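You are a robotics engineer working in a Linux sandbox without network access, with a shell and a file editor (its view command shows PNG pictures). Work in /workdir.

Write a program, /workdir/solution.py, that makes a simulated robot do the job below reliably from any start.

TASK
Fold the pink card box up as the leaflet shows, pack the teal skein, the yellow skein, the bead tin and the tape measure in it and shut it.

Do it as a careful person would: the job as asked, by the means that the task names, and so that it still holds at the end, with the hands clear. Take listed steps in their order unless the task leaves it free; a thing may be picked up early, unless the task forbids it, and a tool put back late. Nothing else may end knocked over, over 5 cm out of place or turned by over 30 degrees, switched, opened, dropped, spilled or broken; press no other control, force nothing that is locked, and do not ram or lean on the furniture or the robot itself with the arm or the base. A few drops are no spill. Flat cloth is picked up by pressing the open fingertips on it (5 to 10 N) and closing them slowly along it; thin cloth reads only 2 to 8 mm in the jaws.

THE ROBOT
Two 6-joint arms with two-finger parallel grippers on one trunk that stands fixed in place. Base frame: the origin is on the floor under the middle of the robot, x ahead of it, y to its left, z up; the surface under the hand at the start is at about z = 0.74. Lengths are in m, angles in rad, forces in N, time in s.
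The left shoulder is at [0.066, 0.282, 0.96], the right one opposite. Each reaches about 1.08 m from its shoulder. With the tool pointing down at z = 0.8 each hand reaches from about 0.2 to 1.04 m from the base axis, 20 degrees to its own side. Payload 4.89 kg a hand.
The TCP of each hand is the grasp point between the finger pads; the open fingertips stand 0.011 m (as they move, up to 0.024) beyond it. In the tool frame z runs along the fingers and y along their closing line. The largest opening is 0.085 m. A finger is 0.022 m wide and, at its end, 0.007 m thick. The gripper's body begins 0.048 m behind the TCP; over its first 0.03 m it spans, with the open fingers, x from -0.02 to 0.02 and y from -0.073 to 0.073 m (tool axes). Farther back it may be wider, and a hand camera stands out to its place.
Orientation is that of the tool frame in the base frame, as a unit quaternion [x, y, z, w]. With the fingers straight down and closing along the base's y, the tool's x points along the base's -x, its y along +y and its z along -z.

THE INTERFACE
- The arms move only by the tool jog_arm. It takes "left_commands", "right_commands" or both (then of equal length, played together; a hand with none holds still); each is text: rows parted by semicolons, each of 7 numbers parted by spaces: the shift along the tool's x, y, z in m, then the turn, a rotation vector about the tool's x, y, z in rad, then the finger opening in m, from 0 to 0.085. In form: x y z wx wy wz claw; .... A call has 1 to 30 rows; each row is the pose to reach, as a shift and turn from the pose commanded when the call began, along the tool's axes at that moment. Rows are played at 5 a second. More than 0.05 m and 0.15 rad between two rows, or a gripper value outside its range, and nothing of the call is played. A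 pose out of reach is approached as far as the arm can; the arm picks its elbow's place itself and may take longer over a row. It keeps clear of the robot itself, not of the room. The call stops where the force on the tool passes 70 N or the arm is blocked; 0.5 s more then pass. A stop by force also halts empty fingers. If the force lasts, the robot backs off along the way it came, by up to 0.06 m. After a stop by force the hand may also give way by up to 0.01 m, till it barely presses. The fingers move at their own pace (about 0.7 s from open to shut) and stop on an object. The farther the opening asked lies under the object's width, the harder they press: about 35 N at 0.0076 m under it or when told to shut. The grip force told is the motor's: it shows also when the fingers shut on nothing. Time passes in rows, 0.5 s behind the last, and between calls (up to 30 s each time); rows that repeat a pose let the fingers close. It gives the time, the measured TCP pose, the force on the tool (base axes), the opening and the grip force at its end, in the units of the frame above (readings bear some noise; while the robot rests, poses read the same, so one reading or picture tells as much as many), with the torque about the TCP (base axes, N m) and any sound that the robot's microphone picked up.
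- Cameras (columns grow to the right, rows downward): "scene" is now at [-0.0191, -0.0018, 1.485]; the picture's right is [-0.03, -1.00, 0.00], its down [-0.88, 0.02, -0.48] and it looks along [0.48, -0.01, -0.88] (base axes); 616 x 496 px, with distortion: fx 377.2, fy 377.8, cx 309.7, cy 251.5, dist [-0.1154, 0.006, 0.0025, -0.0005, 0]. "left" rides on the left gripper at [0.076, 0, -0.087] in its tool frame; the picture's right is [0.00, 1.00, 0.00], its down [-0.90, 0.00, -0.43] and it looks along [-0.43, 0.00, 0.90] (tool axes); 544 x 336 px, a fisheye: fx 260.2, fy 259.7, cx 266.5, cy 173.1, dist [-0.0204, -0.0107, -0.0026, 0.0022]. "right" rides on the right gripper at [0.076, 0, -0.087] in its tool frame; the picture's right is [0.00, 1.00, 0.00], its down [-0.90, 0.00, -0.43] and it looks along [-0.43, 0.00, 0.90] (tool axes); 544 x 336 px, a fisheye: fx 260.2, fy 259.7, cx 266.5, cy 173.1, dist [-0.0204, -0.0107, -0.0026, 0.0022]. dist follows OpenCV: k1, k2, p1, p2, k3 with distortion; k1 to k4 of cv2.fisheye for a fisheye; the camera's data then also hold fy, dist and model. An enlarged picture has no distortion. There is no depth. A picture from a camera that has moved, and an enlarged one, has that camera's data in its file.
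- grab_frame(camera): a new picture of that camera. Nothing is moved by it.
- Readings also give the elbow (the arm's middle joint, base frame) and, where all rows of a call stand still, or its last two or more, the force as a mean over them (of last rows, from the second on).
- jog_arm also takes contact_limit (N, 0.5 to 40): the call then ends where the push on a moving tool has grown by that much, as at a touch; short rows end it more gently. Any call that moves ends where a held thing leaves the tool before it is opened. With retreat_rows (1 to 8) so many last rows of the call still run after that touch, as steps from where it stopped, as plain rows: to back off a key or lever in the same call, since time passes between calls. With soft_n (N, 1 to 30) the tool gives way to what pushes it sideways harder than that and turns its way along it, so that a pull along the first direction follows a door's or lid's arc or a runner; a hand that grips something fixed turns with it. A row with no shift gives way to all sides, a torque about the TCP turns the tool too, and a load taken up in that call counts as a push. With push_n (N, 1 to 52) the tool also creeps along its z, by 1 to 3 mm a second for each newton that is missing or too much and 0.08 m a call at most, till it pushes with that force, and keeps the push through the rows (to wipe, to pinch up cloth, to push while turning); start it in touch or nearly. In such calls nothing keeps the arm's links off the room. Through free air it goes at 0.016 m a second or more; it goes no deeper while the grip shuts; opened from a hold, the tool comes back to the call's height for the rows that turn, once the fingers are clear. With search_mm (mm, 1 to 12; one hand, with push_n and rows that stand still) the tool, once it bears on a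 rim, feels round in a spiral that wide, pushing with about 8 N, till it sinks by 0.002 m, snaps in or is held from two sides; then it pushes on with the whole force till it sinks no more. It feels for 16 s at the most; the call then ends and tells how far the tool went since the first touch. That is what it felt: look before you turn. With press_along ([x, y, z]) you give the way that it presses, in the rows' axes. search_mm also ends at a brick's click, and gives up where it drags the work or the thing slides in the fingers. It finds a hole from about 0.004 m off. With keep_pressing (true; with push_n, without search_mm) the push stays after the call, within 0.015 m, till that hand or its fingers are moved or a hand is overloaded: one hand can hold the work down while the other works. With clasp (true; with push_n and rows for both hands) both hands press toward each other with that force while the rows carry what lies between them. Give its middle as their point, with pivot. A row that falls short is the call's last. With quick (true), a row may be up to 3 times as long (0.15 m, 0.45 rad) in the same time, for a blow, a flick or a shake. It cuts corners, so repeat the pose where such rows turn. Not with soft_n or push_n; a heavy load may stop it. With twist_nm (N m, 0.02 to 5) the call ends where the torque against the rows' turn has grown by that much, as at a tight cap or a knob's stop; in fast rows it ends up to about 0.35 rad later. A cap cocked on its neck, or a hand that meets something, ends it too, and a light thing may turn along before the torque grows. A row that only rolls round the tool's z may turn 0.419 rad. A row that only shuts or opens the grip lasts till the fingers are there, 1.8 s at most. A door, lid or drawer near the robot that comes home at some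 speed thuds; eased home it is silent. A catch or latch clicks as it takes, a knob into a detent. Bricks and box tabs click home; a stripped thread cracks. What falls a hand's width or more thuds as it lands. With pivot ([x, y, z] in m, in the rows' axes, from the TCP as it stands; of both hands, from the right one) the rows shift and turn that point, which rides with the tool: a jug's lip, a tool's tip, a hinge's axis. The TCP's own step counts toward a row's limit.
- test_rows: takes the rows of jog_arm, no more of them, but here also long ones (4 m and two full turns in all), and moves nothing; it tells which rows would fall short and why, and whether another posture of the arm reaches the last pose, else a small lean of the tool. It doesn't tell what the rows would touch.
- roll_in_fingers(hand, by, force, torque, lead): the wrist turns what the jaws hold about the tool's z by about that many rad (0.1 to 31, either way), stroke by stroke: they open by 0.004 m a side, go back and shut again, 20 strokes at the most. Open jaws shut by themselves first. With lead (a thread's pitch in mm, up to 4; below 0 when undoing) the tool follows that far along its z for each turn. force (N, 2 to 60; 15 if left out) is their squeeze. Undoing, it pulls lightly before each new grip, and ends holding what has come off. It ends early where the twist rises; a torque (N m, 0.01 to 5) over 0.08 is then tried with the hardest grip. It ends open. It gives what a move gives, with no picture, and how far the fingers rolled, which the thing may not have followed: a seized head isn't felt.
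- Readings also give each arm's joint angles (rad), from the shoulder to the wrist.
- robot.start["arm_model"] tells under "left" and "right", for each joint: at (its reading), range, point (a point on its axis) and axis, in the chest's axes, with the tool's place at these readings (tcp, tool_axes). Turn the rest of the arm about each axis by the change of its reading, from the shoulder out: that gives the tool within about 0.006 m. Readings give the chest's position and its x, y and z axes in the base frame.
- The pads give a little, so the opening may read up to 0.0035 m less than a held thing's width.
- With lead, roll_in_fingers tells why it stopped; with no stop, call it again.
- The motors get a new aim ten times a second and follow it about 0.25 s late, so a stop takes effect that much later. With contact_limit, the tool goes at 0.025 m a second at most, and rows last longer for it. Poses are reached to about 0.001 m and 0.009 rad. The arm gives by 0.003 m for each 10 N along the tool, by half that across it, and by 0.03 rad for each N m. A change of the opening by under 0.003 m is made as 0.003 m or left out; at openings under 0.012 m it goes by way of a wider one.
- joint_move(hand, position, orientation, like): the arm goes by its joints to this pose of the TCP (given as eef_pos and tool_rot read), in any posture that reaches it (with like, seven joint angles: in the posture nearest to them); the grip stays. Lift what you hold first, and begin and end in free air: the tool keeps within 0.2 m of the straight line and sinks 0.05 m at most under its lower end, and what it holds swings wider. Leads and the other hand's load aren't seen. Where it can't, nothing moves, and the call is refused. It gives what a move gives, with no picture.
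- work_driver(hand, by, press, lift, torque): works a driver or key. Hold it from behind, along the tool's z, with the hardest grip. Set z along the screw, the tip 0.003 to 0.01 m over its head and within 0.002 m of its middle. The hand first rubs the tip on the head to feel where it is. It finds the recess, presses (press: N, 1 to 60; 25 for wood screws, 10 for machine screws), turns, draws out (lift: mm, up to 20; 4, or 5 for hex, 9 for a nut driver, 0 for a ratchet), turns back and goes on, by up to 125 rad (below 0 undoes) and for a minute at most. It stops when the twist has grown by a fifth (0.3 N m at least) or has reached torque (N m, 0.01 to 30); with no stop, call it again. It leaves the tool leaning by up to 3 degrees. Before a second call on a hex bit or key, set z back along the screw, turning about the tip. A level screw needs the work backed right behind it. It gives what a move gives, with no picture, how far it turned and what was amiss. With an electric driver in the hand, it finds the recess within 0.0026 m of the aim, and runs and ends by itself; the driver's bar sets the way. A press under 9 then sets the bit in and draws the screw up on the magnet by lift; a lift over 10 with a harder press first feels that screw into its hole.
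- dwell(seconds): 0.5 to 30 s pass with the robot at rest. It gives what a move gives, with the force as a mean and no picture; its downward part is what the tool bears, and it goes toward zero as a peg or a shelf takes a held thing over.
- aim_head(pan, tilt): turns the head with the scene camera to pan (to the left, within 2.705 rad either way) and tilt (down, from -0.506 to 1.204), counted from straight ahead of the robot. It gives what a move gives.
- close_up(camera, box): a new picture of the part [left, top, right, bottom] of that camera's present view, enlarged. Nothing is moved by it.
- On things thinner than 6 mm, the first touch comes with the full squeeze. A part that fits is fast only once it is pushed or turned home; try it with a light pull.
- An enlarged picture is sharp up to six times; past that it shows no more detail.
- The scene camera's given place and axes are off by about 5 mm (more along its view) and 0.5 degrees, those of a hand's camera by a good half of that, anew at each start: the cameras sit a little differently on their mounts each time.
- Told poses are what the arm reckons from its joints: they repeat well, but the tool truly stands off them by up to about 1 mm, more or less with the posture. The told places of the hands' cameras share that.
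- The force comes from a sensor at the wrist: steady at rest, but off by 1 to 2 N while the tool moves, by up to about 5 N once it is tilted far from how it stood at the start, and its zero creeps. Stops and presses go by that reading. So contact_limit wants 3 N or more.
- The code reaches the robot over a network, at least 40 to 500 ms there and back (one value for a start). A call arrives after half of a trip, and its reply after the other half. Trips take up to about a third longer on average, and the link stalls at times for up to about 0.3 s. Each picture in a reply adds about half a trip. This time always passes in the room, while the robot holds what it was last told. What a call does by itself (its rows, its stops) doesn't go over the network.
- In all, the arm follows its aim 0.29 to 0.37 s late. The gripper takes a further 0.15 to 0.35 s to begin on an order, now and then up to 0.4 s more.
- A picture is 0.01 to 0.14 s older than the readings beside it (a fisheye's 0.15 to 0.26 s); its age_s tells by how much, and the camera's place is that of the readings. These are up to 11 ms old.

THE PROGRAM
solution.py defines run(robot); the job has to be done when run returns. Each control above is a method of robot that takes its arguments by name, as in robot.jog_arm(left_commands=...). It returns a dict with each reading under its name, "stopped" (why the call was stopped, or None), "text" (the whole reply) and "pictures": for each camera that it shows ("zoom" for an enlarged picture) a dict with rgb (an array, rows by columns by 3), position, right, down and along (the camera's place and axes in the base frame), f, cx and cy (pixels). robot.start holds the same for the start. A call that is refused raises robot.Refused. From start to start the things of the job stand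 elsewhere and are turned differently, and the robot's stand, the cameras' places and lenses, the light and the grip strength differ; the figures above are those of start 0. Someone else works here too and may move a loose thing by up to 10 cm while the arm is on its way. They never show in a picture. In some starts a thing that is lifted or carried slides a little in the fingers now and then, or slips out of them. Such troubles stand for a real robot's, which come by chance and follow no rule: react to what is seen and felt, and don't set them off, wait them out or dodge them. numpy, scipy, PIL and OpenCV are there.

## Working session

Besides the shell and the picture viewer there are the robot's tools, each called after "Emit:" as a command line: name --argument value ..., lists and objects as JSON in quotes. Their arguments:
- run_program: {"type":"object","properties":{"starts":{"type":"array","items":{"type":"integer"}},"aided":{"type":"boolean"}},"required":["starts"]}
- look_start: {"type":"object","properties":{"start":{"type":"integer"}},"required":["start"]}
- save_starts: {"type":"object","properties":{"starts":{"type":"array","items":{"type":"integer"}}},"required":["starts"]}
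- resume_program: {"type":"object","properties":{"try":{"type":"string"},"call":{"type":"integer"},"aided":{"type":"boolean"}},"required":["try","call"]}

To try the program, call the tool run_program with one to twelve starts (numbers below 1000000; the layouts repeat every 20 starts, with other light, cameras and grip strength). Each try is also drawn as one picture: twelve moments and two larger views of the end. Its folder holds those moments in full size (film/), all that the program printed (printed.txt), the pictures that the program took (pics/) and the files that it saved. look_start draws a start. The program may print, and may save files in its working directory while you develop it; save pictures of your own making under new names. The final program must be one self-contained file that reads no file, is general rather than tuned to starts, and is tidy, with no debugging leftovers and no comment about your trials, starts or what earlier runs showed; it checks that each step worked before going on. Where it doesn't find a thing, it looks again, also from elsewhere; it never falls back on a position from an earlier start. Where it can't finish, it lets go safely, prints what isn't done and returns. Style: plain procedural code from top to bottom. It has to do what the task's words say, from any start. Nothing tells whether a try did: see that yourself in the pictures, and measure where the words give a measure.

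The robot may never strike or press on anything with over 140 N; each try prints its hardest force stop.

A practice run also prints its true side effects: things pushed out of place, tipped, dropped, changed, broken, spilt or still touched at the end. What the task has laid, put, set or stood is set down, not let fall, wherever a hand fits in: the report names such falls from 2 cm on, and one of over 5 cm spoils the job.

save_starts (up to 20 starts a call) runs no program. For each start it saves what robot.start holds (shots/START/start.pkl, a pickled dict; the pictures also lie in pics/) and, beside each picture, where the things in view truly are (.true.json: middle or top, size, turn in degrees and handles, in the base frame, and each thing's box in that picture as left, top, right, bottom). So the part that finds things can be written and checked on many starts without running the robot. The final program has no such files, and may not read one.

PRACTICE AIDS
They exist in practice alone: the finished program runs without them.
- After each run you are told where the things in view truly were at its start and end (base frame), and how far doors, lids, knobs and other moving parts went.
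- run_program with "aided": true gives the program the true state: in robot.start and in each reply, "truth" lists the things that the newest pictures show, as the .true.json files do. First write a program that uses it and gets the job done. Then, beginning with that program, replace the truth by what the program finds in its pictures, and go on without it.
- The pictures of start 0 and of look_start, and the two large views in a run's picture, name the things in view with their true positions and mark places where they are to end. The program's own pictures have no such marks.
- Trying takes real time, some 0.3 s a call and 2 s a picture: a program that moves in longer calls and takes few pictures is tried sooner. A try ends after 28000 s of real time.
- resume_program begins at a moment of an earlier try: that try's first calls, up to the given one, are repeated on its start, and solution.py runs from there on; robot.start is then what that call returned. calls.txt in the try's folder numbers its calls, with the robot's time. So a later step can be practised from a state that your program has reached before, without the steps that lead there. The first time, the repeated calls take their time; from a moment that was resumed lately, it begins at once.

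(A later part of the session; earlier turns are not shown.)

```bash
cd /workdir; cat src/p5_fold.py
```

```text
# ---------------------------------------------------------------- finding and sliding the box

def hand_on(side):
    """The hand toward which this side of the box (-1 or 1) faces."""
    return "left" if box_frame()[1][1, 0] * side > 0 else "right"


def nearer_side():
    """The side of the box whose hand has the shorter reach to its far end."""
    return 1 if (hand_on(1) == "left") == (in_world([0, 300, 0])[1] > 0) else -1


def approach(goals):
    """Hover over the poses that goals() gives, look at the box once more, and go down to them."""
    travel({hand: raised(pose, hover()) for hand, pose in goals().items()}, hover())
    look()
    if move({hand: [raised(pose, hover()), pose] for hand, pose in goals().items()}, step=12, contact_limit=8):
        raise Failed("a hand met something on its way down")
    check_arrival(goals())
    S["tare"].update({hand: np.array(S["reading"][hand + "_ft_force"]) for hand in goals()})


def find_box(turn):
    park(*HANDS)
    view = scene_view()
    search_box(view, turn)
    chart_table(view)


def survey():
    """Find the flat box, feel the table's height on it and learn the cameras' errors from it."""
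    FIT.update(dict.fromkeys(CAMERA_ERRORS, 0.0))
    find_box(180)
    middle, views, hand = in_world([0, 45, 0]), [], hand_on(nearer_side())
    travel({hand: world_pose(in_world([0, 0, 25]), -UP, heading(180))}, hover())
    if not move({hand: [shifted(S["aim"][hand], -45 * UP)]}, step=2, contact_limit=4):
        raise Failed("the table is not where it should be")
    FIT["z"] = tip_of(measured(hand))[2] - 2 * HALF_CARD
    for hand in sorted(HANDS, key=hand.__ne__):
        for azimuth, aside, height in ((90, 40, 200), (180, -70, 130), (180, 130, 130), (270, 40, 170)):
            tip = np.array([min(middle[0], 680), middle[1] - aside * SIGN[hand], FIT["z"] + height])
            travel({hand: world_pose(tip, -UP, heading(azimuth), 85)}, 120)
            views.append(hand_view(hand, middle))
        park(hand)
    views.append(scene_view(box_corners()))
    refine(views, POSE + list(CAMERA_ERRORS), (10, 5, 2.5, 1.2), CAMERA_ERRORS)
    S["views"] = views  #DEV
    check_match(views)
    chart_table(scene_view())


def side_pinch(fit, side, way, opening):
    """The jaws over a raised side wall, the camera toward the lid (way 1) or the front."""
    return panel_pose(fit, SIDE[side] + " side", (105 * side, 12, 0), (-side, 0, 0), (0, way, 0), opening)


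def slide(path):
    """Pinch a side wall and draw the box over the table, as far along the path as one grip reaches."""
    fits = [FIT] + [{**FIT, **dict(zip(POSE, pose))} for pose in path]

    def extent(grip):
        hand, poses = grip[0], [side_pinch(fit, *grip[1:], 0) for fit in fits]
        angles = np.unwrap([wrist_angle(hand, pose) for pose in poses], period=360)
        reaches = np.array([reach_of(hand, pose) for pose in poses])
        possible = (abs(angles) < WRIST_RANGE - 8) & (reaches > NEAREST) & (reaches < FARTHEST)
        return np.cumprod(possible).sum(), -reaches.max() - abs(angles).max()

    hand, side, way = max(((hand, side, way) for hand in HANDS for side in SIDE for way in (-1, 1)
                           if FIT[SIDE[side] + " side"] > 50), key=extent)
    fits = fits[:max(1, extent((hand, side, way))[0])]
    approach(lambda: {hand: side_pinch(FIT, side, way, 36)})
    move({hand: [opened(S["aim"][hand], 0)] * 6})
    if not 1 < measured(hand)[2] < 8:
        raise Failed("the jaws did not close on the side wall")
    move({hand: [shifted(side_pinch(fit, side, way, 0), UP) for fit in fits]}, step=12, turn=5, carrying=True)
    FIT.update({key: fits[-1][key] for key in POSE})
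    move({hand: [side_pinch(FIT, side, way, 0)] * 2 + [side_pinch(FIT, side, way, 36)] * 5})
    rise(hand)
    look()


def bring_to(place):
    """Slide the box to where there is room for this stage of the work."""
    if not plan_slide(place):
        return
    for _ in range(3):
        park(*HANDS)
        chart_table(scene_view())
        path = plan_slide(place)
        if path:
            slide(path)
        if not path or not plan_slide(place):
            return
    raise Failed("the box cannot be brought to a free place")


# ---------------------------------------------------------------- folding
# One hand holds the box down while the other folds. Card springs back to about 0.6 of the
# angle at which it was held, so each panel is pushed well past where it is to stay.

def holder_pose(x, y, azimuth, lean=22, opening=0, spin=0):
    return box_pose(np.array([x, y, 8 + 0.19 * lean]), leaning(lean, azimuth), heading(azimuth + spin), opening)


def hold_down(hand, wanted):
    """From a holder pose, press on the card with this force and with none sideways."""
    move({hand: [shifted(S["aim"][hand], -UP * depth) for depth in (4, 5 + wanted / STIFFNESS)]}, step=4)
    if force(hand)[2] < wanted / 2:
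        raise Failed("the holding hand found nothing to press on")
    move({hand: [shifted(S["aim"][hand], (force(hand) - UP * wanted) / STIFFNESS)]})


def lift_edge(hand, at, azimuth, length):
    """Seat the fingertips on the table, push them against a flat panel's edge and draw it up."""
    move({hand: [at(length + 6, 4.5, 5), at(length + 6, 0, 5)]}, step=4)
    floor = np.clip((force(hand)[2] - 3.5) / STIFFNESS, -3, 3)
    move({hand: [at(length + 6, floor, 5), at(length - 7.5, floor, 5)]}, step=3)
    push = force(hand) @ heading(azimuth)
    if push < 4:
        raise Failed("the fingers missed the panel's edge")
    depth = 7.5 + np.clip((17 - push) / 2.4, -4, 4)
    arc = [(length * np.cos(t) - depth * np.cos(0.6 * t), floor + 1.3 + length * np.sin(t) - depth * np.sin(0.6 * t))
           for t in np.radians(np.arange(3, 46, 3))]
    move({hand: [at(length - depth, floor, 5)] + [at(out, height, 5) for out, height in arc]}, step=4)
    move({hand: [at(length + 5, floor + 0.7 * length, 5)]}, step=8)


def behind_panel(length, angle):
    """Where (out from the crease, up) a finger that leans by 10 degrees keeps a panel at this angle."""
    cos, sin = np.cos(np.radians(angle)), np.sin(np.radians(angle))
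    along = length if angle < 80 else length - 13
    out, height = along * cos + HALF_CARD * sin, HALF_CARD + along * sin - HALF_CARD * cos
    overlap = min(13, height - 4.5) if angle < 80 else 0
    return out - 0.17 * overlap, height - overlap


def fold(panel, side, holder, crease, azimuth, length, opening, push, least, hold=4, spin=0, edge=None):
    """Fold a panel up till it stays at the least angle; the hand on the side folds, the other holds."""
    hand, other, edge = hand_on(side), hand_on(-side), edge or length

    def at(out, height, lean=10):
        return edge_pose(np.array([*crease, height]) + out * heading(azimuth), azimuth, lean, opening, spin)

    if abs(wrist_angle(hand, at(edge, 0))) > WRIST_RANGE - 15:
        spin += 180
    for extra in (0, 7, 12):
        if FIT[panel] >= least:
            return
        approach(lambda: {other: holder_pose(*holder), hand: at(edge + 10, 10, 5)})
        hold_down(other, 33)
        if FIT[panel] < 15:
            lift_edge(hand, at, azimuth, edge)
        top = push + extra * (FIT[panel] >= 15)
        expect({panel: 0.56 * top})
        over = [behind_panel(length, angle) for angle in np.linspace(16, top, int(top / 7))]
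        move({hand: [at(edge + 6, 4.5)] + [at(*point) for point in over]}, step=12)
        wait(hold)
        back = [behind_panel(length, angle) for angle in np.linspace(top, 0.55 * top - 5, 7)]
        move({hand: [at(*point) for point in back] + [at(back[-1][0] + 22, back[-1][1])]}, step=12)
        rise(hand, other)
        look()
    if FIT[panel] < least:
        raise Failed(f"the {panel} does not stay up")


def fold_side(side):
    azimuth = 90 - 90 * side
    spin = 180 * (abs(wrist_angle(hand_on(-side), holder_pose(-30 * side, 0, azimuth + 180))) > WRIST_RANGE - 8)
    fold(SIDE[side] + " side", side, (-30 * side, 0, azimuth + 180, 22, 30, spin), (81.5 * side, 0), azimuth,
         length=48.5, opening=40, push=140, least=66, hold=10)


def fold_first_side():
    """Fold the side that has more room beside it; it then serves as a handle."""
    def room(side):
        cells = [(in_world([170 * side, y, 0])[:2] - [MAP_X[0], MAP_Y[0]]) / CELL for y in (-33, 0, 33)]
        return min(ndimage.map_coordinates(S["room"], np.transpose(cells), order=1).min(),
                   in_world([170 * side, 0, 0])[0] - S["edge"]) + 10 * FIT[SIDE[side] + " side"]
    fold_side(max(SIDE, key=room))


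def fold_sides():
    for side in SIDE:
        fold_side(side)


def ear_pose(side, end, angle, gap=0):
    """The shut fingers behind the ear at this end (-1 front, 1 back) when it is folded by the angle."""
    cos, sin, wall = np.cos(np.radians(angle)), np.sin(np.radians(angle)), turned([0, side, 0], 8)
    along, normal = wall @ [-side * sin, end * cos, 0], wall @ [side * cos, end * sin, 0]
    axes = tool_axes(leaning(12, 90 * end) - [0.14 * side, 0, 0], np.array([side, 0, 0]))
    finger = np.array([(x, y, -back) for wide, thick, back in ((11, 4, 0), (11, 6, 4), (7.5, 11, 6.5))
                       for x in (-wide, wide) for y in (-thick, thick)]) @ axes.T
    tip = [81.5 * side, 58 * end, HALF_CARD] + 14 * wall[:, 2] + 38 * along
    return box_pose(tip + normal * (HALF_CARD + gap - (finger @ normal).min()), axes[:, 2], axes[:, 0])


def fold_ears(side):
    hand, other = hand_on(side), hand_on(-side)
    ears = {end: f"{SIDE[side]} {name} ear" for end, name in ((-1, "front"), (1, "back"))}
    ends = [end for end in ears if FIT[ears[end]] < 60]
    if not ends:
        return
    approach(lambda: {other: holder_pose(-30 * side, 0, 90 + 90 * side, 22, 30),
                      hand: ear_pose(side, ends[0], 0, gap=25)})
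    hold_down(other, 32)
    for end in ends:
        move({hand: [ear_pose(side, end, 0, gap=25)]})
        expect({ears[end]: 80})
        move({hand: [ear_pose(side, end, angle) for angle in np.linspace(0, 140, 16)]}, step=12)
        wait(4)
        move({hand: [ear_pose(side, end, angle) for angle in np.linspace(126, 40, 7)] + [ear_pose(side, end, 0, gap=25)]},
             step=20)
    # Folding the ears bends the side wall out a little; the inner wall would jam on their raised tips.
    upright = [behind_panel(48.5, angle) for angle in (50, 70, 80, 91, 91, 91, 91, 91, 85, 80, 75, 60)]
    move({hand: [edge_pose(np.array([(81.5 + out) * side, 0, height]), 90 - 90 * side, 10) for out, height in upright]},
         step=10)
    rise(hand, other)
    look()
    if min(FIT[ear] for ear in ears.values()) < 60:
        raise Failed("an ear does not stay in")


def crease_inner_wall():
    side = -nearer_side()
    fold("inner", side, (-10 * side, 15, 90 + 60 * side, 22, 30), (0, -113), 270,
         length=49.5, opening=36, push=150, least=62)


def front_holder(side):
    return 0, 33, 90, 28, 0, 20 * side


def fold_front_wall():
    side = -nearer_side()
    fold("front", side, front_holder(side), (0, -61.5), 270, length=50, opening=36, push=94, least=35, edge=56.7)


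def jaws_pose(side, outer, inner):
    """The two pads' tips at these points (Y, Z) in the box's middle plane."""
    outer, inner = np.array([0, *outer]), np.array([0, *inner])
    _, y, z = inner - outer
    return box_pose((outer + inner) / 2, unit([0, z, -y]), np.array([side, 0, 0]), np.hypot(y, z))


def on_wall_top(side, height):
    """The shut fingers so high over the front wall's top, across it and near its end on this side."""
    return box_pose(np.array([69 * side, -57, 53 + height]), leaning(32, 90 - 90 * side), heading(270))


def roll_inner_wall(side):
    """Stand the front wall up, roll the inner wall over the ears and press its tabs into their slots."""
    hand, other, clicks = hand_on(side), hand_on(-side), S["clicks"]

    def at_wall(angle, gap=0):
        cos, sin = np.cos(np.radians(angle)), np.sin(np.radians(angle))
        outer = np.array([-61.5 - 36 * cos - HALF_CARD * sin - gap, HALF_CARD + 36 * sin - HALF_CARD * cos])
        return jaws_pose(side, outer, outer + 60)

    approach(lambda: {other: holder_pose(*front_holder(side)), hand: at_wall(45, gap=25)})
    hold_down(other, 34)
    expect({"front": FIT["front"], "inner": FIT["inner"]})
    stand = [at_wall(angle) for angle in (45, 55, 65, 75, 85, 91)]
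    roll = [jaws_pose(side, (-63, outer), inner) for outer, inner in (
        (38, (-26, 70)), (38, (-24, 56.5)), (32, (-26, 44)), (26, (-33, 30)), (19, (-44, 20)))]
    move({hand: stand}, step=10)
    jammed = move({hand: [pose for pose in roll for _ in range(3)]}, step=4, turn=2.3, contact_limit=38)
    if not jammed and measured(hand)[2] < 30:
        aside = shifted(on_wall_top(-side, 25), (-60 * side, 0, 0))
        travel({other: shifted(holder_pose(*front_holder(side)), (-130 * side, 0, 75))}, 85)
        travel({other: aside}, 75)
        move({other: [on_wall_top(-side, 12)]}, step=15)
        move({other: [on_wall_top(-side, -11)]}, step=3)
        wait(2.5)
        for nudge in (0, 1.5, -1.5):
            move({other: [on_wall_top(-side, 3)]}, step=4)
            move({hand: [jaws_pose(side, (nudge - 63, 14), (nudge - 63 + opening, 14))
                         for opening in [13] * 5 + [9] * 6]}, step=4)
            move({other: [on_wall_top(-side, -11)]}, step=2)
            move({other: [shifted(S["aim"][other], (force(other) - 48 * UP) / STIFFNESS)]}, step=2)
            wait(4)
            if S["clicks"] >= clicks + 2:
                break
        move({other: [on_wall_top(-side, 5), aside]}, step=12)
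    if S["clicks"] == clicks:
        move({hand: roll[:1] + stand[::-1]}, step=6, turn=4)
        raise Failed("the tabs did not click into their slots")
    move({hand: [opened(S["aim"][hand], 30)] * 4})
    rise(hand, other)


def lock_front_wall():
    """Once the tabs have clicked the tray is square, whatever happens afterwards."""
    clicks = S["clicks"]
    try:
        if not S["locked"]:
            roll_inner_wall(-nearer_side())
    finally:
        if S["clicks"] > clicks:
            FIT.update({panel: 89.7 for panel in PANELS if panel.endswith(("front", "top", "inner", "side", "front ear"))})
            S.update(locked=True, unsure=[])
    look()


def fold_wing(side):
    azimuth = 90 - 90 * side
    fold(SIDE[side] + " wing", side, (-22 * side, 175, azimuth + 180), (77 * side, 180), azimuth,
         length=40.3, opening=18, push=166, least=90)


def fold_flap():
    side = nearer_side()
    fold("flap", side, (-25 * side, 140, 90 + 120 * side), (0, 222.4), 90,
         length=40.1, opening=36, push=105, least=48, spin=180)


def raise_back_wall():
    """Take the lid by a wing and swing it up about the back wall's crease."""
    side = nearer_side()
    hand, other = hand_on(side), hand_on(-side)

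    def at(angle, opening=0):
        return panel_pose({**FIT, "back": angle}, SIDE[side] + " wing", (96 * side, 181.5, 0),
                          (-0.9 * side, -0.42, 0), (0, -1, 0), opening)

    if FIT["back"] > 25:
        return
    approach(lambda: {other: on_wall_top(-side, 5), hand: at(FIT["back"], 35)})
    hold_down(other, 22)
    move({hand: [at(FIT["back"])] * 6})
    if not 1 < measured(hand)[2] < 8:
        raise Failed("the jaws did not close on the wing")
    move({hand: [at(angle) for angle in np.linspace(FIT["back"], 86, 16)]}, step=12, turn=4.6)
    expect({"back": 37, "lid": 5})
    wait(3)
    move({hand: [at(angle) for angle in np.linspace(86, 54, 6)]}, step=12, turn=4.6)
    move({hand: [at(54, 35)] * 5})
    position, axes, opening = S["aim"][hand]
    move({hand: [(position - 50 * axes[:, 2], axes, opening)]})
    rise(hand, other)
    look()
    if FIT["back"] <= 25:
        raise Failed("the back wall does not stay up")
```

```bash
cd /workdir; cat src/p6_pack.py src/p7_shut.py src/p9_run.py; cat dev/hook.py
```

```text
# ---------------------------------------------------------------- packing

# name: length, width, height of its outline over the table, fingertips' height over its underside, place in the box
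THINGS = {
    "teal skein": (86, 30, 17, 7, (50, 9)),
    "yellow skein": (86, 30, 17, 7, (-50, 9)),
    "bead tin": (42, 42, 26, 6, (0, 32)),
    "tape measure": (47, 47, 15, 4.5, (0, -19)),
}
PIXEL = 1.5     # of the plans in which things are sought
BOARD = 6       # the thickness of the boards on which they lie


def thing_masks(view, xs, ys, height):
    """For each thing, where its colour shows on a level plan of the view."""
    plan = from_above(view, view["rgb"], xs, ys, height)
    magenta, warm = colours(plan)
    lit = plan.max(2) > 25
    # The tin's lid is a disc that is whiter than all round it.
    tint = 4 * np.maximum(abs(magenta + 0.03) - 0.04, 0) + 2 * np.maximum(abs(warm - 0.08) - 0.08, 0)
    white = cv2.morphologyEx(np.log(cv2.GaussianBlur(plan[..., 2], (0, 0), 0.8) + 4) - tint, cv2.MORPH_CLOSE, disc(2))
    ring = disc(27 / PIXEL) - np.pad(disc(27 / PIXEL - 1), 1)
    lids = cv2.erode(white, disc(15 / PIXEL)) - cv2.dilate(white, ring) > 0.25
    return {"teal skein": lit & (magenta + warm < -0.4) & (warm < -0.05),
            "yellow skein": lit & (warm - magenta > 0.8) & (magenta < -0.2),
            "bead tin": cv2.dilate(lids.astype("u1"), disc(17 / PIXEL)) > 0,
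            "tape measure": lit & (magenta - warm > 0.3)}


def outlines(mask, name):
    """The convex outlines of the mask's patches; a skein's two ends count as one patch."""
    mask = cv2.morphologyEx(mask.astype("u1"), cv2.MORPH_OPEN, disc(2))
    labels, count = ndimage.label(cv2.dilate(mask, disc(19 / PIXEL)) if "skein" in name else mask)
    return [cv2.convexHull(np.argwhere(labels * mask == label).astype("f4")) for label in range(1, count + 1)]


def spot(view, name, xs, ys, lifted=0):
    """The middle and the azimuth of the patch that has the thing's colour and size, or None."""
    length, width, height = THINGS[name][:3]
    least, found = 0.4, None
    for outline in outlines(thing_masks(view, xs, ys, height + lifted)[name], name):
        sizes = PIXEL * (np.sort(cv2.minAreaRect(outline)[1]) + 1)
        misfit, shape = abs(np.log(sizes / (width, length))).max(), cv2.moments(outline)
        if misfit < least:
            middle = np.array([xs[0], ys[0]]) + PIXEL * np.array([shape["m10"], shape["m01"]]) / shape["m00"]
            azimuth = np.degrees(np.arctan2(2 * shape["mu11"], shape["mu20"] - shape["mu02"])) / 2
            least, found = misfit, (np.array([*middle, FIT["z"]]), azimuth)
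    return found


def plan_round(point):
    return [middle + np.arange(-130, 130, PIXEL) for middle in point[:2]]


def spot_near(hand, name, point, lifted=0):
    return spot(hand_view(hand, point), name, *plan_round(point), lifted)


def search_thing(name):
    """Look for the thing all over the table: with the head, then with the hands from several places."""
    xs, ys = np.arange(S["edge"], S["edge"] + 620, PIXEL), np.arange(S["ends"][0], S["ends"][1], PIXEL)
    for end in S["ends"][::-1 if "skein" in name else 1]:
        half = np.array([(x, y, FIT["z"]) for x in xs[[0, -1]] for y in (end, -0.15 * end)])
        found = spot(scene_view(half), name, xs, ys)
        if found:
            return found
    for hand in HANDS:
        for ahead, aside in ((150, 300), (350, 300), (350, 80), (150, 80)):
            point = np.array([min(S["edge"] + ahead, 780), -aside * SIGN[hand], FIT["z"]])
            travel({hand: world_pose(point + 220 * UP, -UP, heading(180), 85)}, hover())
            found = spot(hand_view(hand, point), name, xs, ys)
            if found:
                break
        park(hand)
        if found:
            return found
    raise Failed(f"the {name} is nowhere to be seen")


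def in_box_frame(point):
    origin, axes = box_frame()
    return axes.T @ (point - origin)


def is_packed(name, middle, azimuth):
    """Whether the thing lies near its place and clear of the wings and the flap that will come in."""
    length, width, _, _, place = THINGS[name]
    point = in_box_frame(middle)[:2]
    ends = point + np.outer([-1, 1], heading(azimuth - FIT["yaw"])[:2]) * (length - width) / 2
    return (np.linalg.norm(point - place) < 11 and abs(ends[:, 0]).max() + width / 2 < 75
            and ends[:, 1].min() - width / 2 > -48)


def over_thing(hand, name, point, height):
    """Hover over the point, and follow the thing with the hand's camera till it lies below."""
    for _ in range(3):
        outward = point - (*arm_foot(hand), FIT["z"])
        shift = np.clip(np.linalg.norm(outward), NEAREST + 15, FARTHEST - 30) - np.linalg.norm(outward)
        travel({hand: world_pose(point + shift * unit(outward) + height * UP, -UP, heading(180), 85)}, hover())
        view = hand_view(hand, point)
        found = spot(view, name, *plan_round(point))
        if not found:
            break
        if np.linalg.norm(found[0] - point) < 25:
            return view, *found
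        point = found[0]
    raise Failed(f"the {name} is not where it was seen")


def choose_grip(hand, name, view, middle, azimuth):
    """The pose at the table's height in which the fingers have the most room beside the thing."""
    length, width, height = THINGS[name][:3]
    xs, ys = plan_round(middle)
    masks = thing_masks(view, xs, ys, height)
    clutter = np.any([mask for other, mask in masks.items() if other != name], 0).astype("f4")
    walls = (np.array([in_world([x, y, 0])[:2] for x, y in PANELS["base"][3]]) - (xs[0], ys[0])) / PIXEL
    cv2.polylines(clutter, [np.round(walls[:, ::-1]).astype("i4")], True, 1, 10)

    def mean_on(image, direction, radii, sideways):
        points = [middle + radius * heading(direction) + aside * heading(direction + 90)
                  for radius in radii for aside in sideways]
        return ndimage.map_coordinates(image, ((np.array(points)[:, :2] - (xs[0], ys[0])) / PIXEL).T, order=1).mean()

    cameras = azimuth + np.arange(0, 360, 180 if length > width else 15)
    if name == "tape measure":      # its tab is to point into a corner of its place
        pale = from_above(view, view["rgb"].min(2), xs, ys, height)
        tab = max(range(0, 360, 5), key=lambda direction: mean_on(pale, direction, (26, 28), [0])
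                  - mean_on(pale, direction, (26, 28), (-6, 6)))
        cameras = tab + np.arange(45, 360, 90)

    def pose(camera, lean):
        return world_pose(middle, leaning(lean, camera), heading(camera), width + 16)

    def cost(choice):
        """The hand leans only to reach the thing, or to keep the forearm away from the table's ends."""
        (camera, lean), grip = choice, pose(*choice)
        crowding = sum(mean_on(clutter, camera + way, width / 2 + np.arange(3, 24, 3), range(-12, 13, 3))
                       for way in (-90, 90))
        wrist, reach = abs(wrist_angle(hand, grip)), reach_of(hand, grip)
        outlying = max(0, 230 - abs(S["ends"] - wrist_of(middle, grip[1][:, 2])[1]).min())
        awkward = (wrist > WRIST_RANGE - 8) + (not NEAREST < reach < FARTHEST)
        return 600 * crowding + wrist + 2 * outlying + 3 * abs(lean) + 1000 * awkward

    return pose(*min(itertools.product(cameras, range(-21, 22, 7)), key=cost))


def with_opening(pose, opening):
    """The pose with another opening and the fingertips where they were."""
    return tip_of(pose) - pose[1][:, 2] * tip_depth(opening), pose[1], opening


def reach_for(hand, name, middle, clear):
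    """Bring the open jaws just over the thing, anew if it is moved meanwhile; gives the grip."""
    for _ in range(3):
        view, middle, azimuth = over_thing(hand, name, middle, 90 if clear else hover())
        grip = choose_grip(hand, name, view, middle, azimuth)
        travel({hand: shifted(grip, (38 if clear else 62) * UP)}, 80)
        found = spot_near(hand, name, middle)
        if not found or np.linalg.norm(found[0] - middle) < 8:
            break
        middle = found[0]
    return grip


def pick_up(hand, name, grip):
    """Feel the surface beside the thing with the open fingertips, and take hold of it."""
    _, width, _, above, _ = THINGS[name]
    if not move({hand: [shifted(grip, -5 * UP)]}, step=3, contact_limit=4):
        raise Failed(f"there is no surface under the {name}")
    lowest = tip_of(measured(hand))[2] - 11 * abs(grip[1][2, 0]) - FIT["z"]
    if lowest > BOARD + 4:
        raise Failed(f"a finger came down on something beside the {name}")
    grip = with_opening(shifted(S["aim"][hand], above * UP), width)
    move({hand: [opened(grip, width + 16)] * 2 + [opened(grip, width - 9)] * 6})
    if not width - 6 < measured(hand)[2] < width + 9:
        raise Failed(f"the jaws did not close on the {name}")
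    S["held"] = (hand, S["aim"][hand])


def still_held(hand):
    return measured(hand)[2] > S["aim"][hand][2] + 2.5


def set_down(hand, pose, highest):
    """Lower what the hand holds till it stands, no more than highest above the pose, and let it go."""
    touched = move({hand: [shifted(pose, -6 * UP)]}, step=3, carrying=True, contact_limit=5)
    if not touched or S["aim"][hand][0][2] > pose[0][2] + highest:
        raise Failed("the thing in the hand did not come down where it should")
    move({hand: [opened(S["aim"][hand], measured(hand)[2] + 5)] * 5})
    S["held"] = None
    rise(hand)


def put_back():
    hand, pose = S["held"]
    if still_held(hand):
        travel({hand: shifted(pose, 30 * UP)}, 72, carrying=True)
        set_down(hand, pose, 30)
    S["held"] = None


def pack(name):
    """Carry the thing low over the side wall to its place, set it down and see that it lies there."""
    _, width, _, above, (x, y) = THINGS[name]
    park(*HANDS)
    middle, azimuth = search_thing(name)
    if is_packed(name, middle, azimuth):
        return
    side = 1 if in_box_frame(middle)[0] > 0 else -1
    hand, clear = hand_on(side), abs(in_box_frame(middle)[0]) > 150
    pick_up(hand, name, reach_for(hand, name, middle, clear))
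    _, axes, opening = S["aim"][hand]
    lean = np.degrees(np.arcsin(axes[2, 0]))

    def holding_at(*point):
        tip = point + UP * (above + 11 * abs(axes[2, 0]))
        return opened(box_pose(tip, leaning(-lean, 270), heading(270), width), opening)

    if clear:
        travel({hand: holding_at(150 * side, y, 38)}, 38 + above, carrying=True)
    travel({hand: holding_at(x, y, 64)}, 64 + above, carrying=True)
    look()
    tip = tip_of(measured(hand))
    found = spot_near(hand, name, tip, lifted=64 - BOARD)
    slid = (in_box_frame(found[0]) - in_box_frame(tip))[1] if found else 0
    move({hand: [holding_at(x, y - slid, 64)] * 2}, step=6, carrying=True)
    if not still_held(hand):
        raise Failed(f"the {name} has slipped out of the fingers")
    set_down(hand, holding_at(x, y - slid, 2 * HALF_CARD), 13)
    found = spot_near(hand, name, in_world([x, y, 0]))
    if not (found and is_packed(name, *found)):
        raise Failed(f"the {name} does not lie in its place")


# ---------------------------------------------------------------- shutting
# The swing is the sum of the back wall's and the lid's angles: 180 when the box is shut.

def lid_swing():
    return FIT["back"] + FIT["lid"]


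def along(angle):
    return np.array([0, np.cos(np.radians(angle)), np.sin(np.radians(angle))])


def on_lid(swing, distance):
    """The point in the lid's middle plane so far from its crease."""
    return np.array([0, 61.5, HALF_CARD]) + 47.8 * along(min(swing, 90)) + distance * along(swing)


def behind_lid(side, swing, gap=0, distance=None):
    """The shut fingers on the lid's outside: at its far edge while it is low, then ever nearer to its crease."""
    lean = np.clip(166 - swing, -6, 20)
    if swing < 70:
        point = on_lid(swing, 113.1) + HALF_CARD * along(swing - 90) + 16 * leaning(lean, 90) + (0, gap, 0)
    else:
        point = on_lid(swing, distance or np.interp(swing, (70, 100), (97, 78))) + (HALF_CARD + gap) * along(swing - 90)
    return edge_pose(point + (8 * side, 0, 0), 90, lean, spin=-20 * side)


def pinning(side, swing, depth):
    """The fingers pressing next to the lid's crease, which keeps the back wall upright."""
    return shifted(behind_lid(side, swing, distance=18), -depth * UP)


def on_flap(side, swing, flap, gap=0):
    point = on_lid(swing, 113.1) + 25 * along(swing + flap) + (HALF_CARD + gap) * along(swing + flap - 90)
    return edge_pose(point + (12 * side, 0, 0), 270, np.interp(swing + flap, (195, 260), (14, 25)))


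def tuck_in_flap(side):
    """Swing the lid over and pin it while the other hand leads the flap in; gives the depth of the pinning."""
    hand, other, start = hand_on(side), hand_on(-side), lid_swing()
    slack = 47.8 * (along(FIT["back"]) - along(min(start, 90)))[1]
    approach(lambda: {hand: behind_lid(side, start, gap=22 + slack),
                      other: box_pose(np.array([-35 * side, -50, 63.5]), leaning(45, 270 - 20 * side),
                                      heading(270 - 20 * side))})
    hold_down(other, 11)
    expect({"back": 54, "lid": 50})
    move({hand: [behind_lid(side, swing) for swing in np.linspace(min(start + 3, 125), 140, 24)]}, step=12)
    clear = shifted(S["aim"][other], (0, -53, 14))
    move({other: [shifted(S["aim"][other], (0, -4, 8)), clear, raised(clear, 140), on_flap(-side, 140, 56, gap=18)]},
         step=20)
    move({other: [on_flap(-side, 140, 56), on_flap(-side, 142, 62)]}, step=6)
    move({hand: [behind_lid(side, 140, gap=12), pinning(side, 141, -12)]}, step=20)
    move({hand: [pinning(side, 141, 3)]}, step=4)
    depth = 3 + np.clip((7 - force(hand)[2]) / STIFFNESS, -4, 6)
    tuck = ((143, 72), (145, 84), (148, 96), (152, 104), (155, 105), (159, 105), (163, 105))
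    move({other: [on_flap(-side, *angles) for angles in tuck],
          hand: [pinning(side, swing, depth) for swing, _ in tuck]}, step=4)
    move({other: [shifted(S["aim"][other], offset) for offset in ((0, -20, 4), (-80 * side, -80, 40))]}, step=20)
    return depth


def shut_lid():
    """Tuck the flap in, press the lid home and see that it stays there."""
    if lid_swing() >= 172:
        return
    side = nearer_side()
    hand, depth = hand_on(side), 4
    park(*HANDS)
    if lid_swing() < 150:
        depth = tuck_in_flap(side)
    else:
        approach(lambda: {hand: pinning(side, 163, -15)})
    move({hand: [pinning(side, swing, depth + 2) for swing in np.linspace(163, 181, 6)]}, step=3)
    wait(4)
    move({hand: [pinning(side, 181, -12)]}, step=3)
    expect({"back": 88, "lid": 92})
    move({hand: [pinning(side, 181, -110)]}, step=20)
    wait(4)
    look()
    if lid_swing() < 172:
        S["unsure"] = ["back", "lid"]
        raise Failed("the lid does not stay shut")


# ---------------------------------------------------------------- the job

JOB = [
    ("finding the box", None, survey, ()),
    ("folding up one side", None, fold_first_side, ()),
    ("folding up the other side", "tray", fold_sides, ()),
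    ("folding in the left ears", "tray", fold_ears, (-1,)),
    ("folding in the right ears", "tray", fold_ears, (1,)),
    ("creasing the inner wall", "tray", crease_inner_wall, ()),
    ("folding up the front wall", "tray", fold_front_wall, ()),
    ("locking the front wall", "tray", lock_front_wall, ()),
    ("creasing the left wing", "lid", fold_wing, (-1,)),
    ("creasing the right wing", "lid", fold_wing, (1,)),
    ("creasing the flap", "lid", fold_flap, ()),
    ("folding up the back wall", "shut", raise_back_wall, ()),
    *((f"packing the {name}", "shut", pack, (name,)) for name in THINGS),
    ("shutting the lid", "shut", shut_lid, ()),
]


def begin(robot):
    S.update(robot=robot, reading=robot.start, first=robot.start["pictures"], clicks=0, place=None,
             locked=False, unsure=[], held=None)
    S["aim"] = {hand: measured(hand) for hand in HANDS}
    S["tare"] = {hand: np.zeros(3) for hand in HANDS}
    FIT.update(dict.fromkeys([*PANELS, *CAMERA_ERRORS, *POSE], 0.0), x=550.0, z=740.0)


def let_go():
    """Put back what a hand holds, open the fingers a little, draw them back and park the hands."""
    if S["held"]:
        put_back()
    loose = {hand: opened(pose, min(85, measured(hand)[2] + 12)) for hand, pose in S["aim"].items()}
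    move({hand: [pose] * 5 + [(pose[0] - 35 * pose[1][:, 2], *pose[1:])] for hand, pose in loose.items()}, step=10)
    park(*HANDS)


def attempt(what, place, step, arguments):
    """Do one step of the job, with a new look at everything after each failure; True if it got done."""
    for failures in range(5):
        try:
            if failures:
                S["place"] = None
                let_go()
                if step is not survey:
                    find_box(60)
                    look()
            if place and place != S["place"]:
                bring_to(place)
                S["place"] = place
            step(*arguments)
            return True
        except (Failed, S["robot"].Refused) as trouble:
            print(f"While {what}: {trouble}")
    return False


def run(robot):
    begin(robot)
    for done, job in enumerate(JOB):
        if not attempt(*job):
            print("Not done:", "; ".join(what for what, *_ in JOB[done:]))
            break
    attempt("clearing the hands away", None, let_go, ())


# ======== DEV HOOK
import pickle as _pk, time as _tm, base64 as _b64, zlib as _zl
_D={'n':globals().get('_N0',0),'T':{},'k':0}
_call=call
_NAMES={'front':'front wall','top':'wall top','inner':'inner wall','back':'back wall','flap':'lid flap','left wing':'left lid wing','right wing':'right lid wing'}
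def _f(v): return '('+' '.join(f'{x:.1f}' for x in v)+')'
def _tip(h): o,B=box_frame(); return B.T@(tip_of(measured(h))-o)
def call(name,**kw):
    r=_call(name,**kw); _D['n']+=1
    for t in r.get('truth') or []: _D['T'][t['name'].replace('pink card box ','')]=t
    if name!='close_up':
        import sys; fr=sys._getframe(1)
        while fr.f_code.co_name in('move','travel'): fr=fr.f_back
        snd=[l for l in r['text'].splitlines() if 'heard' in l]
        line=f"{_D['n']} {fr.f_code.co_name}:{fr.f_lineno} "+' | '.join(f"{h[0]}{_f(_tip(h))} F{_f(force(h))} w{measured(h)[2]:.0f}" for h in HANDS)+f" g{hand_gap([measured(h) for h in HANDS]):.0f} {(r['stopped'] or '')[:70]} {snd or ''}"
        with open('trace.txt','a') as f: f.write(line+'\n')
        if snd: print('   ',_D['n'],snd)
    return r
def _short(p): return ''.join(w[0] for w in p.split()) if ' ' in p else p
def _report(tag,panels=()):
    T=_D['T']; b=T.get('pink card box'); line=f"{_D['n']} {tag} {_f([FIT[k] for k in POSE])}"
    if b: line+=' err'+_f([FIT['x']-1000*b['centre'][0],FIT['y']-1000*b['centre'][1],wrapped(FIT['yaw']-b['yaw'])])
    for p in panels:
        t=T.get(_NAMES.get(p,p)); line+=f" {_short(p)} {FIT[p]:.0f}"+(f"/{t['now']:.0f}" if t else '')
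    with open('trace.txt','a') as f: f.write(line+'\n')
    return line
def _dump(tag):
    V=S.get('views',[]); _pk.dump((dict(FIT),[{k:v[k] for k in('camera','rgb','f','centre','position','axes','mount','scale')} for v in V],dict(_D['T'])),open(f"look{_D['n']:03d}.pkl",'wb'))
_look=look
def look():
    folded=list(S['unsure']); S['match']=[0]
    try: _look()
    finally:
        _dump('look'); _report('look'+_f(S['match']),[p for p in PANELS if FIT[p]>3 or p in folded])
        if folded: _report('   ',folded)
_plan=plan_slide
def plan_slide(place):
    S['debug']=None; path=_plan(place)
    if path and 0: print('    plan',place,len(path),_f(path[-1]),_f(S['debug']))
    return path
_attempt=attempt
def attempt(*job):
    if job not in JOB: return _attempt(*job)
    i=JOB.index(job)
    if i<globals().get('_FROM',0) or i>=globals().get('_TO',99): return True
    _pk.dump((dict(FIT),{k:v for k,v in S.items() if k not in('robot','reading','views','first')}|{'first':{c:{**p,'rgb':p['rgb'][...,:0]} for c,p in S['first'].items()}},_D['n']),open(f'state{i:02d}.pkl','wb'))
    print(f"[{i}]{_D['n']}",end=' ')
    ok=_attempt(*job)
    if i==0: _dump('survey'); print('   ',_report('survey'),'z',round(FIT['z'],1),'edge',S['edge'])
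    return ok
_begin=begin
def begin(robot):
    if '_STATE' not in globals(): return _begin(robot)
    fit,s,n=_pk.loads(_zl.decompress(_b64.b64decode(_STATE))); FIT.update(fit); S.update(locked=[],unsure=[],held=None); S.update(s); S.update(robot=robot,reading=robot.start); _D['n']=n
    if 'left_eef_pos' not in robot.start: call('dwell',seconds=0.5)
_spot=spot
def spot(view,name,xs,ys,lifted=0):
    r=_spot(view,name,xs,ys,lifted)
    _pk.dump((dict(FIT),{k:view[k] for k in('camera','rgb','f','centre','position','axes','mount','scale')},name,xs,ys),open(f"spot{_D['n']:03d}.pkl",'wb'))
    with open('trace.txt','a') as f: f.write(f"{_D['n']} spot {view['camera']} {name} {r and (_f(r[0][:2]),_f(in_box_frame(r[0])[:2]),round(r[1]))}\n")
    return r
```

```bash
cd /workdir; dev/mk from=046_start58:11 sab; ls runs | tail -15
```

```text
resume runs/046_start58 call 242
043_start33
043_start36
044_start36
045_start36
046_start44
046_start47
046_start49
046_start51
046_start52
046_start54
046_start56
046_start57
046_start58
046_start59
047_start59
```

Emit:
resume_program --try "046_start58" --call 242 --aided true

```text
start 58: the program ran to its end; ended at 1003 s after 179 calls; force stops 0; side effects: bead tin was let fall 4 cm into its place; picture: runs/048_start58/film.png
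truly, at the start (base frame, m): pink card box middle [0.459, 0.089, 0.741], turned -114.0 degrees; skein middle [0.441, 0.375, 0.757], turned -117.0 degrees; pink card box inside top [0.46, 0.088, 0.743], turned -114.0 degrees; skein middle [0.508, 0.333, 0.757], turned -126.0 degrees; bead tin middle [0.49, -0.224, 0.756], turned -110.0 degrees; tape measure middle [0.415, -0.187, 0.754], turned -88.0 degrees; pink card box right lid wing middle [0.574, -0.067, 0.741], turned to 0.0 degrees (shut 90.0, open 0.0); pink card box right back ear middle [0.493, -0.042, 0.741], turned to 0.0 degrees (shut 90.0, open 0.0); skein board middle [0.474, 0.354, 0.743], turned -122.0 degrees; notions board middle [0.453, -0.204, 0.743], turned -118.0 degrees; pink card box lid middle [0.61, 0.021, 0.741], turned to -0.0 degrees (shut 90.0, open 0.0); pink card box lid flap middle [0.68, -0.01, 0.741], turned to 0.0 degrees (shut 90.0, open 0.0); pink card box back wall middle [0.537, 0.054, 0.741], turned to -0.0 degrees (shut 90.0, open 0.0); pink card box right side middle [0.415, -0.008, 0.741], turned to -0.0 degrees (shut 90.0, open 0.0); pink card box left lid wing middle [0.651, 0.106, 0.741], turned to 0.0 degrees (shut 90.0, open 0.0); pink card box right front ear middle [0.336, 0.028, 0.741], turned to -0.0 degrees (shut 90.0, open 0.0)
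truly, at the end (base frame, m): pink card box middle [0.433, 0.002, 0.741], turned -91.0 degrees; skein middle [0.439, -0.047, 0.754], turned 178.0 degrees; pink card box inside top [0.435, 0.002, 0.743], turned -91.0 degrees; skein middle [0.442, 0.052, 0.754], turned 179.0 degrees; bead tin middle [0.459, -0.049, 0.776], turned -117.0 degrees; tape measure middle [0.415, -0.187, 0.754], turned -88.0 degrees; skein board middle [0.474, 0.354, 0.743], turned -122.0 degrees; pink card box right lid wing middle [0.562, -0.076, 0.825], turned to 93.6 degrees (shut 90.0, open 0.0); pink card box left lid wing middle [0.565, 0.075, 0.825], turned to 94.8 degrees (shut 90.0, open 0.0); notions board middle [0.453, -0.204, 0.743], turned -118.0 degrees; pink card box left side middle [0.435, 0.084, 0.766], turned to 89.0 degrees (shut 90.0, open 0.0); pink card box right side middle [0.432, -0.08, 0.766], turned to 89.0 degrees (shut 90.0, open 0.0); pink card box lid flap middle [0.612, -0.002, 0.868], turned to 55.4 degrees (shut 90.0, open 0.0); pink card box left back ear middle [0.495, 0.056, 0.766], turned to 84.6 degrees (shut 90.0, open 0.0); pink card box right back ear middle [0.493, -0.054, 0.766], turned to 84.6 degrees (shut 90.0, open 0.0); pink card box left front ear middle [0.376, 0.056, 0.766], turned to 89.6 degrees (shut 90.0, open 0.0)
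truly, parts that move: pink card box right lid wing turns from 90 (shut) to 0 (open) degrees: 0 at the start, 0 to 160.5 on the way, 93.6 at the end; pink card box right back ear turns from 90 (shut) to 0 (open) degrees: 0 at the start, -2.8 to 140.6 on the way, 84.6 at the end; pink card box lid turns from 90 (shut) to 0 (open) degrees: -0 at the start, -0 to 8.2 on the way, 5.7 at the end; pink card box lid flap turns from 90 (shut) to 0 (open) degrees: 0 at the start, 0 to 97.8 on the way, 55.4 at the end; pink card box back wall turns from 90 (shut) to 0 (open) degrees: -0 at the start, -0.9 to 38.1 on the way, 37.9 at the end; pink card box right side turns from 90 (shut) to 0 (open) degrees: -0 at the start, -0 to 135.8 on the way, 89 at the end; pink card box left lid wing turns from 90 (shut) to 0 (open) degrees: 0 at the start, 0 to 162.4 on the way, 94.8 at the end; pink card box right front ear turns from 90 (shut) to 0 (open) degrees: -0 at the start, -2.8 to 140 on the way, 89.6 at the end
[11]242 [12]260 DROP teal skein
While packing the teal skein: the teal skein has slipped out of the fingers
[13]304 DROP yellow skein
While packing the yellow skein: the yellow skein has slipped out of the fingers
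[14]347 DROP bead tin
While packing the bead tin: the bead tin has slipped out of the fingers
While packing the bead tin: the bead tin is not where it was seen
While packing the bead tin: the bead tin is not where it was seen
While packing the bead tin: the bead tin is not where it was seen
While packing the bead tin: the bead tin is not where it was seen
Not done: packing the bead tin; packing the tape measure; shutting the lid
```

```bash
cd /workdir; ls runs/048_start58 | head -80; dev/tr 048_start58 242 430 150 | cut -c1-170
```

```text
calls.txt
film
film.png
look246.pkl
look260.pkl
look278.pkl
look286.pkl
look298.pkl
look321.pkl
look329.pkl
look341.pkl
look364.pkl
look372.pkl
look385.pkl
look398.pkl
look411.pkl
pics
printed.txt
solution.py
spot263.pkl
spot265.pkl
spot267.pkl
spot279.pkl
spot288.pkl
spot290.pkl
spot292.pkl
spot299.pkl
spot304.pkl
spot306.pkl
spot308.pkl
spot310.pkl
spot322.pkl
spot331.pkl
spot333.pkl
spot335.pkl
spot342.pkl
spot347.pkl
spot349.pkl
spot351.pkl
spot353.pkl
spot365.pkl
spot374.pkl
spot375.pkl
spot377.pkl
spot380.pkl
spot387.pkl
spot388.pkl
spot390.pkl
spot393.pkl
spot400.pkl
spot401.pkl
spot403.pkl
spot406.pkl
spot413.pkl
spot414.pkl
spot416.pkl
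spot419.pkl
state11.pkl
state12.pkl
state13.pkl
state14.pkl
trace.txt
243 approach l(-68 -57 75) F(-0 0 1) w0|r(74 181 75) F(0 -0 0) w36 g267  
246 look(0) (435 2 -90) err(1 -0 0) rw 95/94
247 approach l(-69 -56 57) F(0 -0 0) w0|r(75 181 20) F(1 -0 0) w36 g263  
248 hold_down l(-68 -55 52) F(-1 -0 22) w0|r(75 181 21) F(0 -0 -0) w36 g263  
249 hold_down l(-69 -55 52) F(-1 -0 22) w0|r(75 181 21) F(0 0 0) w36 g263  
250 raise_back_wall l(-68 -55 52) F(-1 -0 22) w0|r(75 181 20) F(-0 -1 -0) w3 g262  
251 raise_back_wall l(-69 -55 52) F(-0 -0 23) w0|r(77 57 124) F(-0 6 -0) w3 g114  
252 raise_back_wall l(-69 -55 52) F(-0 -0 22) w0|r(77 50 123) F(0 5 0) w3 g111  
253 wait l(-69 -55 52) F(-0 -0 22) w0|r(77 50 123) F(0 5 0) w3 g111  
254 raise_back_wall l(-69 -55 52) F(-0 -0 22) w0|r(76 110 111) F(-0 2 0) w3 g148  
255 raise_back_wall l(-69 -55 52) F(-0 -0 22) w0|r(75 110 111) F(-2 1 -0) w35 g149  
256 raise_back_wall l(-69 -55 52) F(-1 -0 22) w0|r(72 82 152) F(-2 2 -1) w35 g153  
257 rise l(-69 -57 170) F(-0 -0 0) w0|r(71 82 170) F(-2 1 -0) w35 g139  
260 look(0) (434 2 -91) err(1 -0 -0) rw 95/94
261 park l(-68 -56 176) F(-0 0 0) w0|r(71 83 175) F(-2 1 -1) w35 g138  
262 park -|- g488  
263 spot scene teal skein ('(442 376)', '(-374 -1)', 62)
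264 over_thing l(-375 -2 90) F(-0 0 -0) w85|- g625  
265 spot left teal skein ('(442 375)', '(-372 -1)', 63)
266 reach_for l(-372 -1 37) F(-0 1 -0) w46|- g608  
267 spot left teal skein ('(442 376)', '(-373 -1)', 63)
268 pick_up l(-372 -1 6) F(-0 0 0) w46|- g621 row 13 (left hand): the force on the tool changed by as muc 
269 pick_up l(-372 -1 13) F(-0 1 -0) w30|- g617  
270 pack l(-372 -1 45) F(-0 1 -0) w30|- g604  
271 pack l(-149 9 46) F(-0 0 -0) w30|- g409  
272 pack l(-149 9 71) F(-0 0 -0) w30|- g404  
273 pack l(61 -0 71) F(-0 1 -0) w30|- g202  
274 pack l(61 -0 72) F(-0 1 -0) w38|- g202  
275 pack l(61 -0 70) F(-0 1 -0) w22|- g202  
276 pack l(49 8 70) F(-0 0 -0) w22|- g212  
278 look(0) (434 3 -91) err(1 0 -0) rw 95/94
279 spot left teal skein None
280 pack l(50 9 69) F(-0 0 0) w22|- g212  
281 let_go l(50 9 105) F(-0 0 -0) w34|r(292 40 357) F(-2 0 -0) w62 g211  
282 park l(50 9 175) F(-0 0 -0) w34|r(291 41 357) F(-2 0 -0) w62 g199  
283 park -|- g489  
284 park -|- g489  
286 look(0) (434 2 -91) err(1 -0 -0) rw 95/94
287 park -|- g492  
288 spot scene teal skein ('(436 -15)', '(18 2)', 0)
289 over_thing -|r(18 2 175) F(-0 1 -0) w85 g265  
290 spot right teal skein ('(431 -16)', '(18 -2)', 0)
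291 reach_for -|r(19 -2 62) F(-1 0 -0) w46 g277  
292 spot right teal skein ('(432 -15)', '(18 -1)', -1)
293 pick_up -|r(18 -1 3) F(-1 1 0) w46 g299 row 23 (right hand): the force on the tool changed by as mu 
294 pick_up -|r(19 -2 10) F(-2 1 -1) w30 g296  
295 pack -|r(18 -2 70) F(-1 1 -0) w30 g273  
296 pack -|r(50 8 71) F(-1 0 -0) w30 g304  
298 look(0) (433 2 -91) err(0 -0 -0) rw 95/94
299 spot right teal skein ('(444 -48)', '(50 12)', -1)
300 pack -|r(49 6 70) F(-1 1 -0) w30 g303  
301 set_down -|r(49 6 10) F(-1 1 0) w30 g323 row 23 (right hand): the force on the tool changed by as mu 
302 set_down -|r(49 6 10) F(-1 1 -0) w36 g323  
303 rise -|r(50 6 176) F(-1 0 -0) w36 g288  
304 spot right teal skein ('(438 -50)', '(52 5)', -2)
305 park -|- g491  
306 spot scene yellow skein ('(510 333)', '(-333 67)', 53)
307 over_thing l(-333 67 90) F(-0 0 0) w85|- g585  
308 spot left yellow skein ('(510 332)', '(-332 67)', 54)
309 reach_for l(-332 67 38) F(-0 1 0) w46|- g573  
310 spot left yellow skein ('(510 333)', '(-332 67)', 54)
311 pick_up l(-331 67 6) F(-0 1 0) w46|- g587 row 13 (left hand): the force on the tool changed by as muc 
312 pick_up l(-331 67 13) F(-0 1 -0) w30|- g583  
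313 pack l(-331 67 45) F(-0 0 -0) w30|- g569  
314 pack l(-150 8 45) F(-0 0 -0) w30|- g412  
315 pack l(-150 8 71) F(-0 1 -0) w30|- g407  
316 pack l(-100 0 71) F(-0 0 -0) w30|- g356  
317 pack l(-99 0 72) F(-0 0 -0) w38|- g356  
318 pack l(-100 0 71) F(-0 1 -0) w22|- g356  
319 pack l(-50 8 70) F(-0 1 -0) w22|- g309  
321 look(0) (434 -0 -91) err(1 -0 -0) rw 95/94
322 spot left yellow skein None
323 pack l(-49 9 70) F(-0 1 -0) w22|- g305  
324 let_go l(-50 9 105) F(-0 1 -0) w34|r(289 42 356) F(-1 0 -1) w62 g306  
325 park l(-50 9 175) F(-0 1 -0) w34|r(289 42 356) F(-1 0 -0) w62 g297  
326 park -|- g491  
327 park -|- g489  
329 look(0) (434 -0 -91) err(1 -0 -0) rw 95/94
330 park -|- g490  
331 spot scene yellow skein ('(436 144)', '(-145 -2)', -2)
332 over_thing l(-144 -3 175) F(-0 1 -0) w85|- g378  
333 spot left yellow skein ('(438 144)', '(-145 -0)', -4)
334 reach_for l(-145 -0 62) F(-0 1 0) w46|- g400  
335 spot left yellow skein ('(437 144)', '(-145 -1)', -3)
336 pick_up l(-145 0 0) F(0 1 0) w46|- g416 row 23 (left hand): the force on the tool changed by as muc 
337 pick_up l(-145 -0 6) F(0 1 -0) w30|- g413  
338 pack l(-145 -0 71) F(-0 1 -0) w30|- g397  
339 pack l(-49 8 71) F(-0 1 -0) w30|- g303  
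341 look(0) (434 -0 -91) err(1 -0 -0) rw 95/94
342 spot left yellow skein ('(446 49)', '(-50 11)', -2)
343 pack l(-50 6 70) F(-0 1 -0) w30|- g304  
344 set_down l(-50 6 11) F(0 1 0) w30|- g323 row 23 (left hand): the force on the tool changed by as muc 
345 set_down l(-50 6 11) F(-0 1 0) w36|- g323  
346 rise l(-50 6 176) F(-0 1 -0) w36|- g288  
347 spot left yellow skein ('(442 51)', '(-52 6)', -1)
348 park -|- g489  
349 spot scene bead tin ('(488 -223)', '(221 59)', -89)
350 over_thing -|r(222 59 90) F(-0 0 0) w85 g474  
351 spot right bead tin ('(488 -223)', '(221 59)', 79)
352 reach_for -|r(221 58 38) F(-1 0 -0) w58 g481  
353 spot right bead tin ('(488 -223)', '(221 59)', 81)
354 pick_up -|r(221 59 6) F(-1 1 1) w58 g489 row 13 (right hand): the force on the tool changed by as mu 
355 pick_up -|r(221 59 12) F(-1 0 -1) w42 g487  
356 pack -|r(221 59 45) F(-0 1 -1) w42 g479  
357 pack -|r(150 32 43) F(-1 1 -0) w42 g409  
358 pack -|r(150 31 71) F(-1 0 -1) w42 g403  
359 pack -|r(47 24 69) F(-1 0 -0) w42 g303  
360 pack -|r(47 24 71) F(-1 0 -0) w49 g303  
361 pack -|r(47 24 68) F(-0 0 -0) w33 g303  
362 pack -|r(0 32 69) F(-0 0 0) w33 g257  
364 look(0) (433 1 -91) err(0 -0 -0) rw 95/94
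365 spot right bead tin None
366 pack -|r(-0 31 69) F(-1 1 -0) w33 g256  
367 let_go l(-288 29 358) F(-0 0 -0) w62|r(-0 31 105) F(-1 1 -0) w45 g256  
368 park l(-288 29 358) F(-0 1 -0) w62|r(0 31 175) F(-1 1 -0) w45 g246  
369 park -|- g492  
370 park -|- g490  
372 look(0) (434 2 -91) err(1 0 -0) rw 95/94
373 park -|- g490  
374 spot scene bead tin None
375 spot scene bead tin None
376 search_thing l(-297 -42 220) F(-0 0 0) w85|- g517  
377 spot left bead tin ('(466 -74)', '(75 34)', 65)
378 park -|- g490  
379 over_thing -|r(75 32 176) F(-0 1 -0) w85 g314  
380 spot right bead tin None
381 let_go l(-288 26 357) F(-0 0 -0) w63|r(75 32 212) F(-1 0 -1) w85 g314  
382 park -|- g491  
383 park -|- g490  
385 look(0) (434 2 -91) err(1 -0 -0) rw 95/94
386 park -|- g489  
387 spot scene bead tin None
388 spot scene bead tin None
389 search_thing l(-296 -42 220) F(-0 0 0) w85|- g515  
390 spot left bead tin ('(466 -73)', '(74 33)', 65)
391 park -|- g490  
392 over_thing -|r(75 35 175) F(-1 0 -0) w85 g316  
393 spot right bead tin None
394 let_go l(-289 27 356) F(0 0 -0) w62|r(75 35 210) F(-1 0 -1) w85 g315  
395 park -|- g490  
396 park -|- g490  
398 look(0) (434 2 -91) err(1 0 -0) rw 95/94
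399 park -|- g491  
400 spot scene bead tin None
401 spot scene bead tin None
402 search_thing l(-296 -42 219) F(-0 0 0) w85|- g516  
403 spot left bead tin ('(466 -74)', '(75 34)', 64)
404 park -|- g491  
405 over_thing -|r(75 32 176) F(-0 0 -0) w85 g315  
406 spot right bead tin None
407 let_go l(-289 26 358) F(0 0 -0) w62|r(74 32 211) F(-1 0 -0) w85 g315  
408 park -|- g490  
409 park -|- g490  
411 look(0) (434 2 -91) err(1 0 -0) rw 95/94
412 park -|- g490  
413 spot scene bead tin None
414 spot scene bead tin None
415 search_thing l(-296 -42 220) F(0 0 0) w85|- g517  
416 spot left bead tin ('(466 -74)', '(75 33)', 64)
417 park -|- g491  
418 over_thing -|r(76 33 175) F(-0 0 0) w85 g315  
419 spot right bead tin None
420 let_go l(-289 27 356) F(-0 0 -0) w62|r(76 32 210) F(-1 0 -0) w85 g315  
421 park -|- g491  
```

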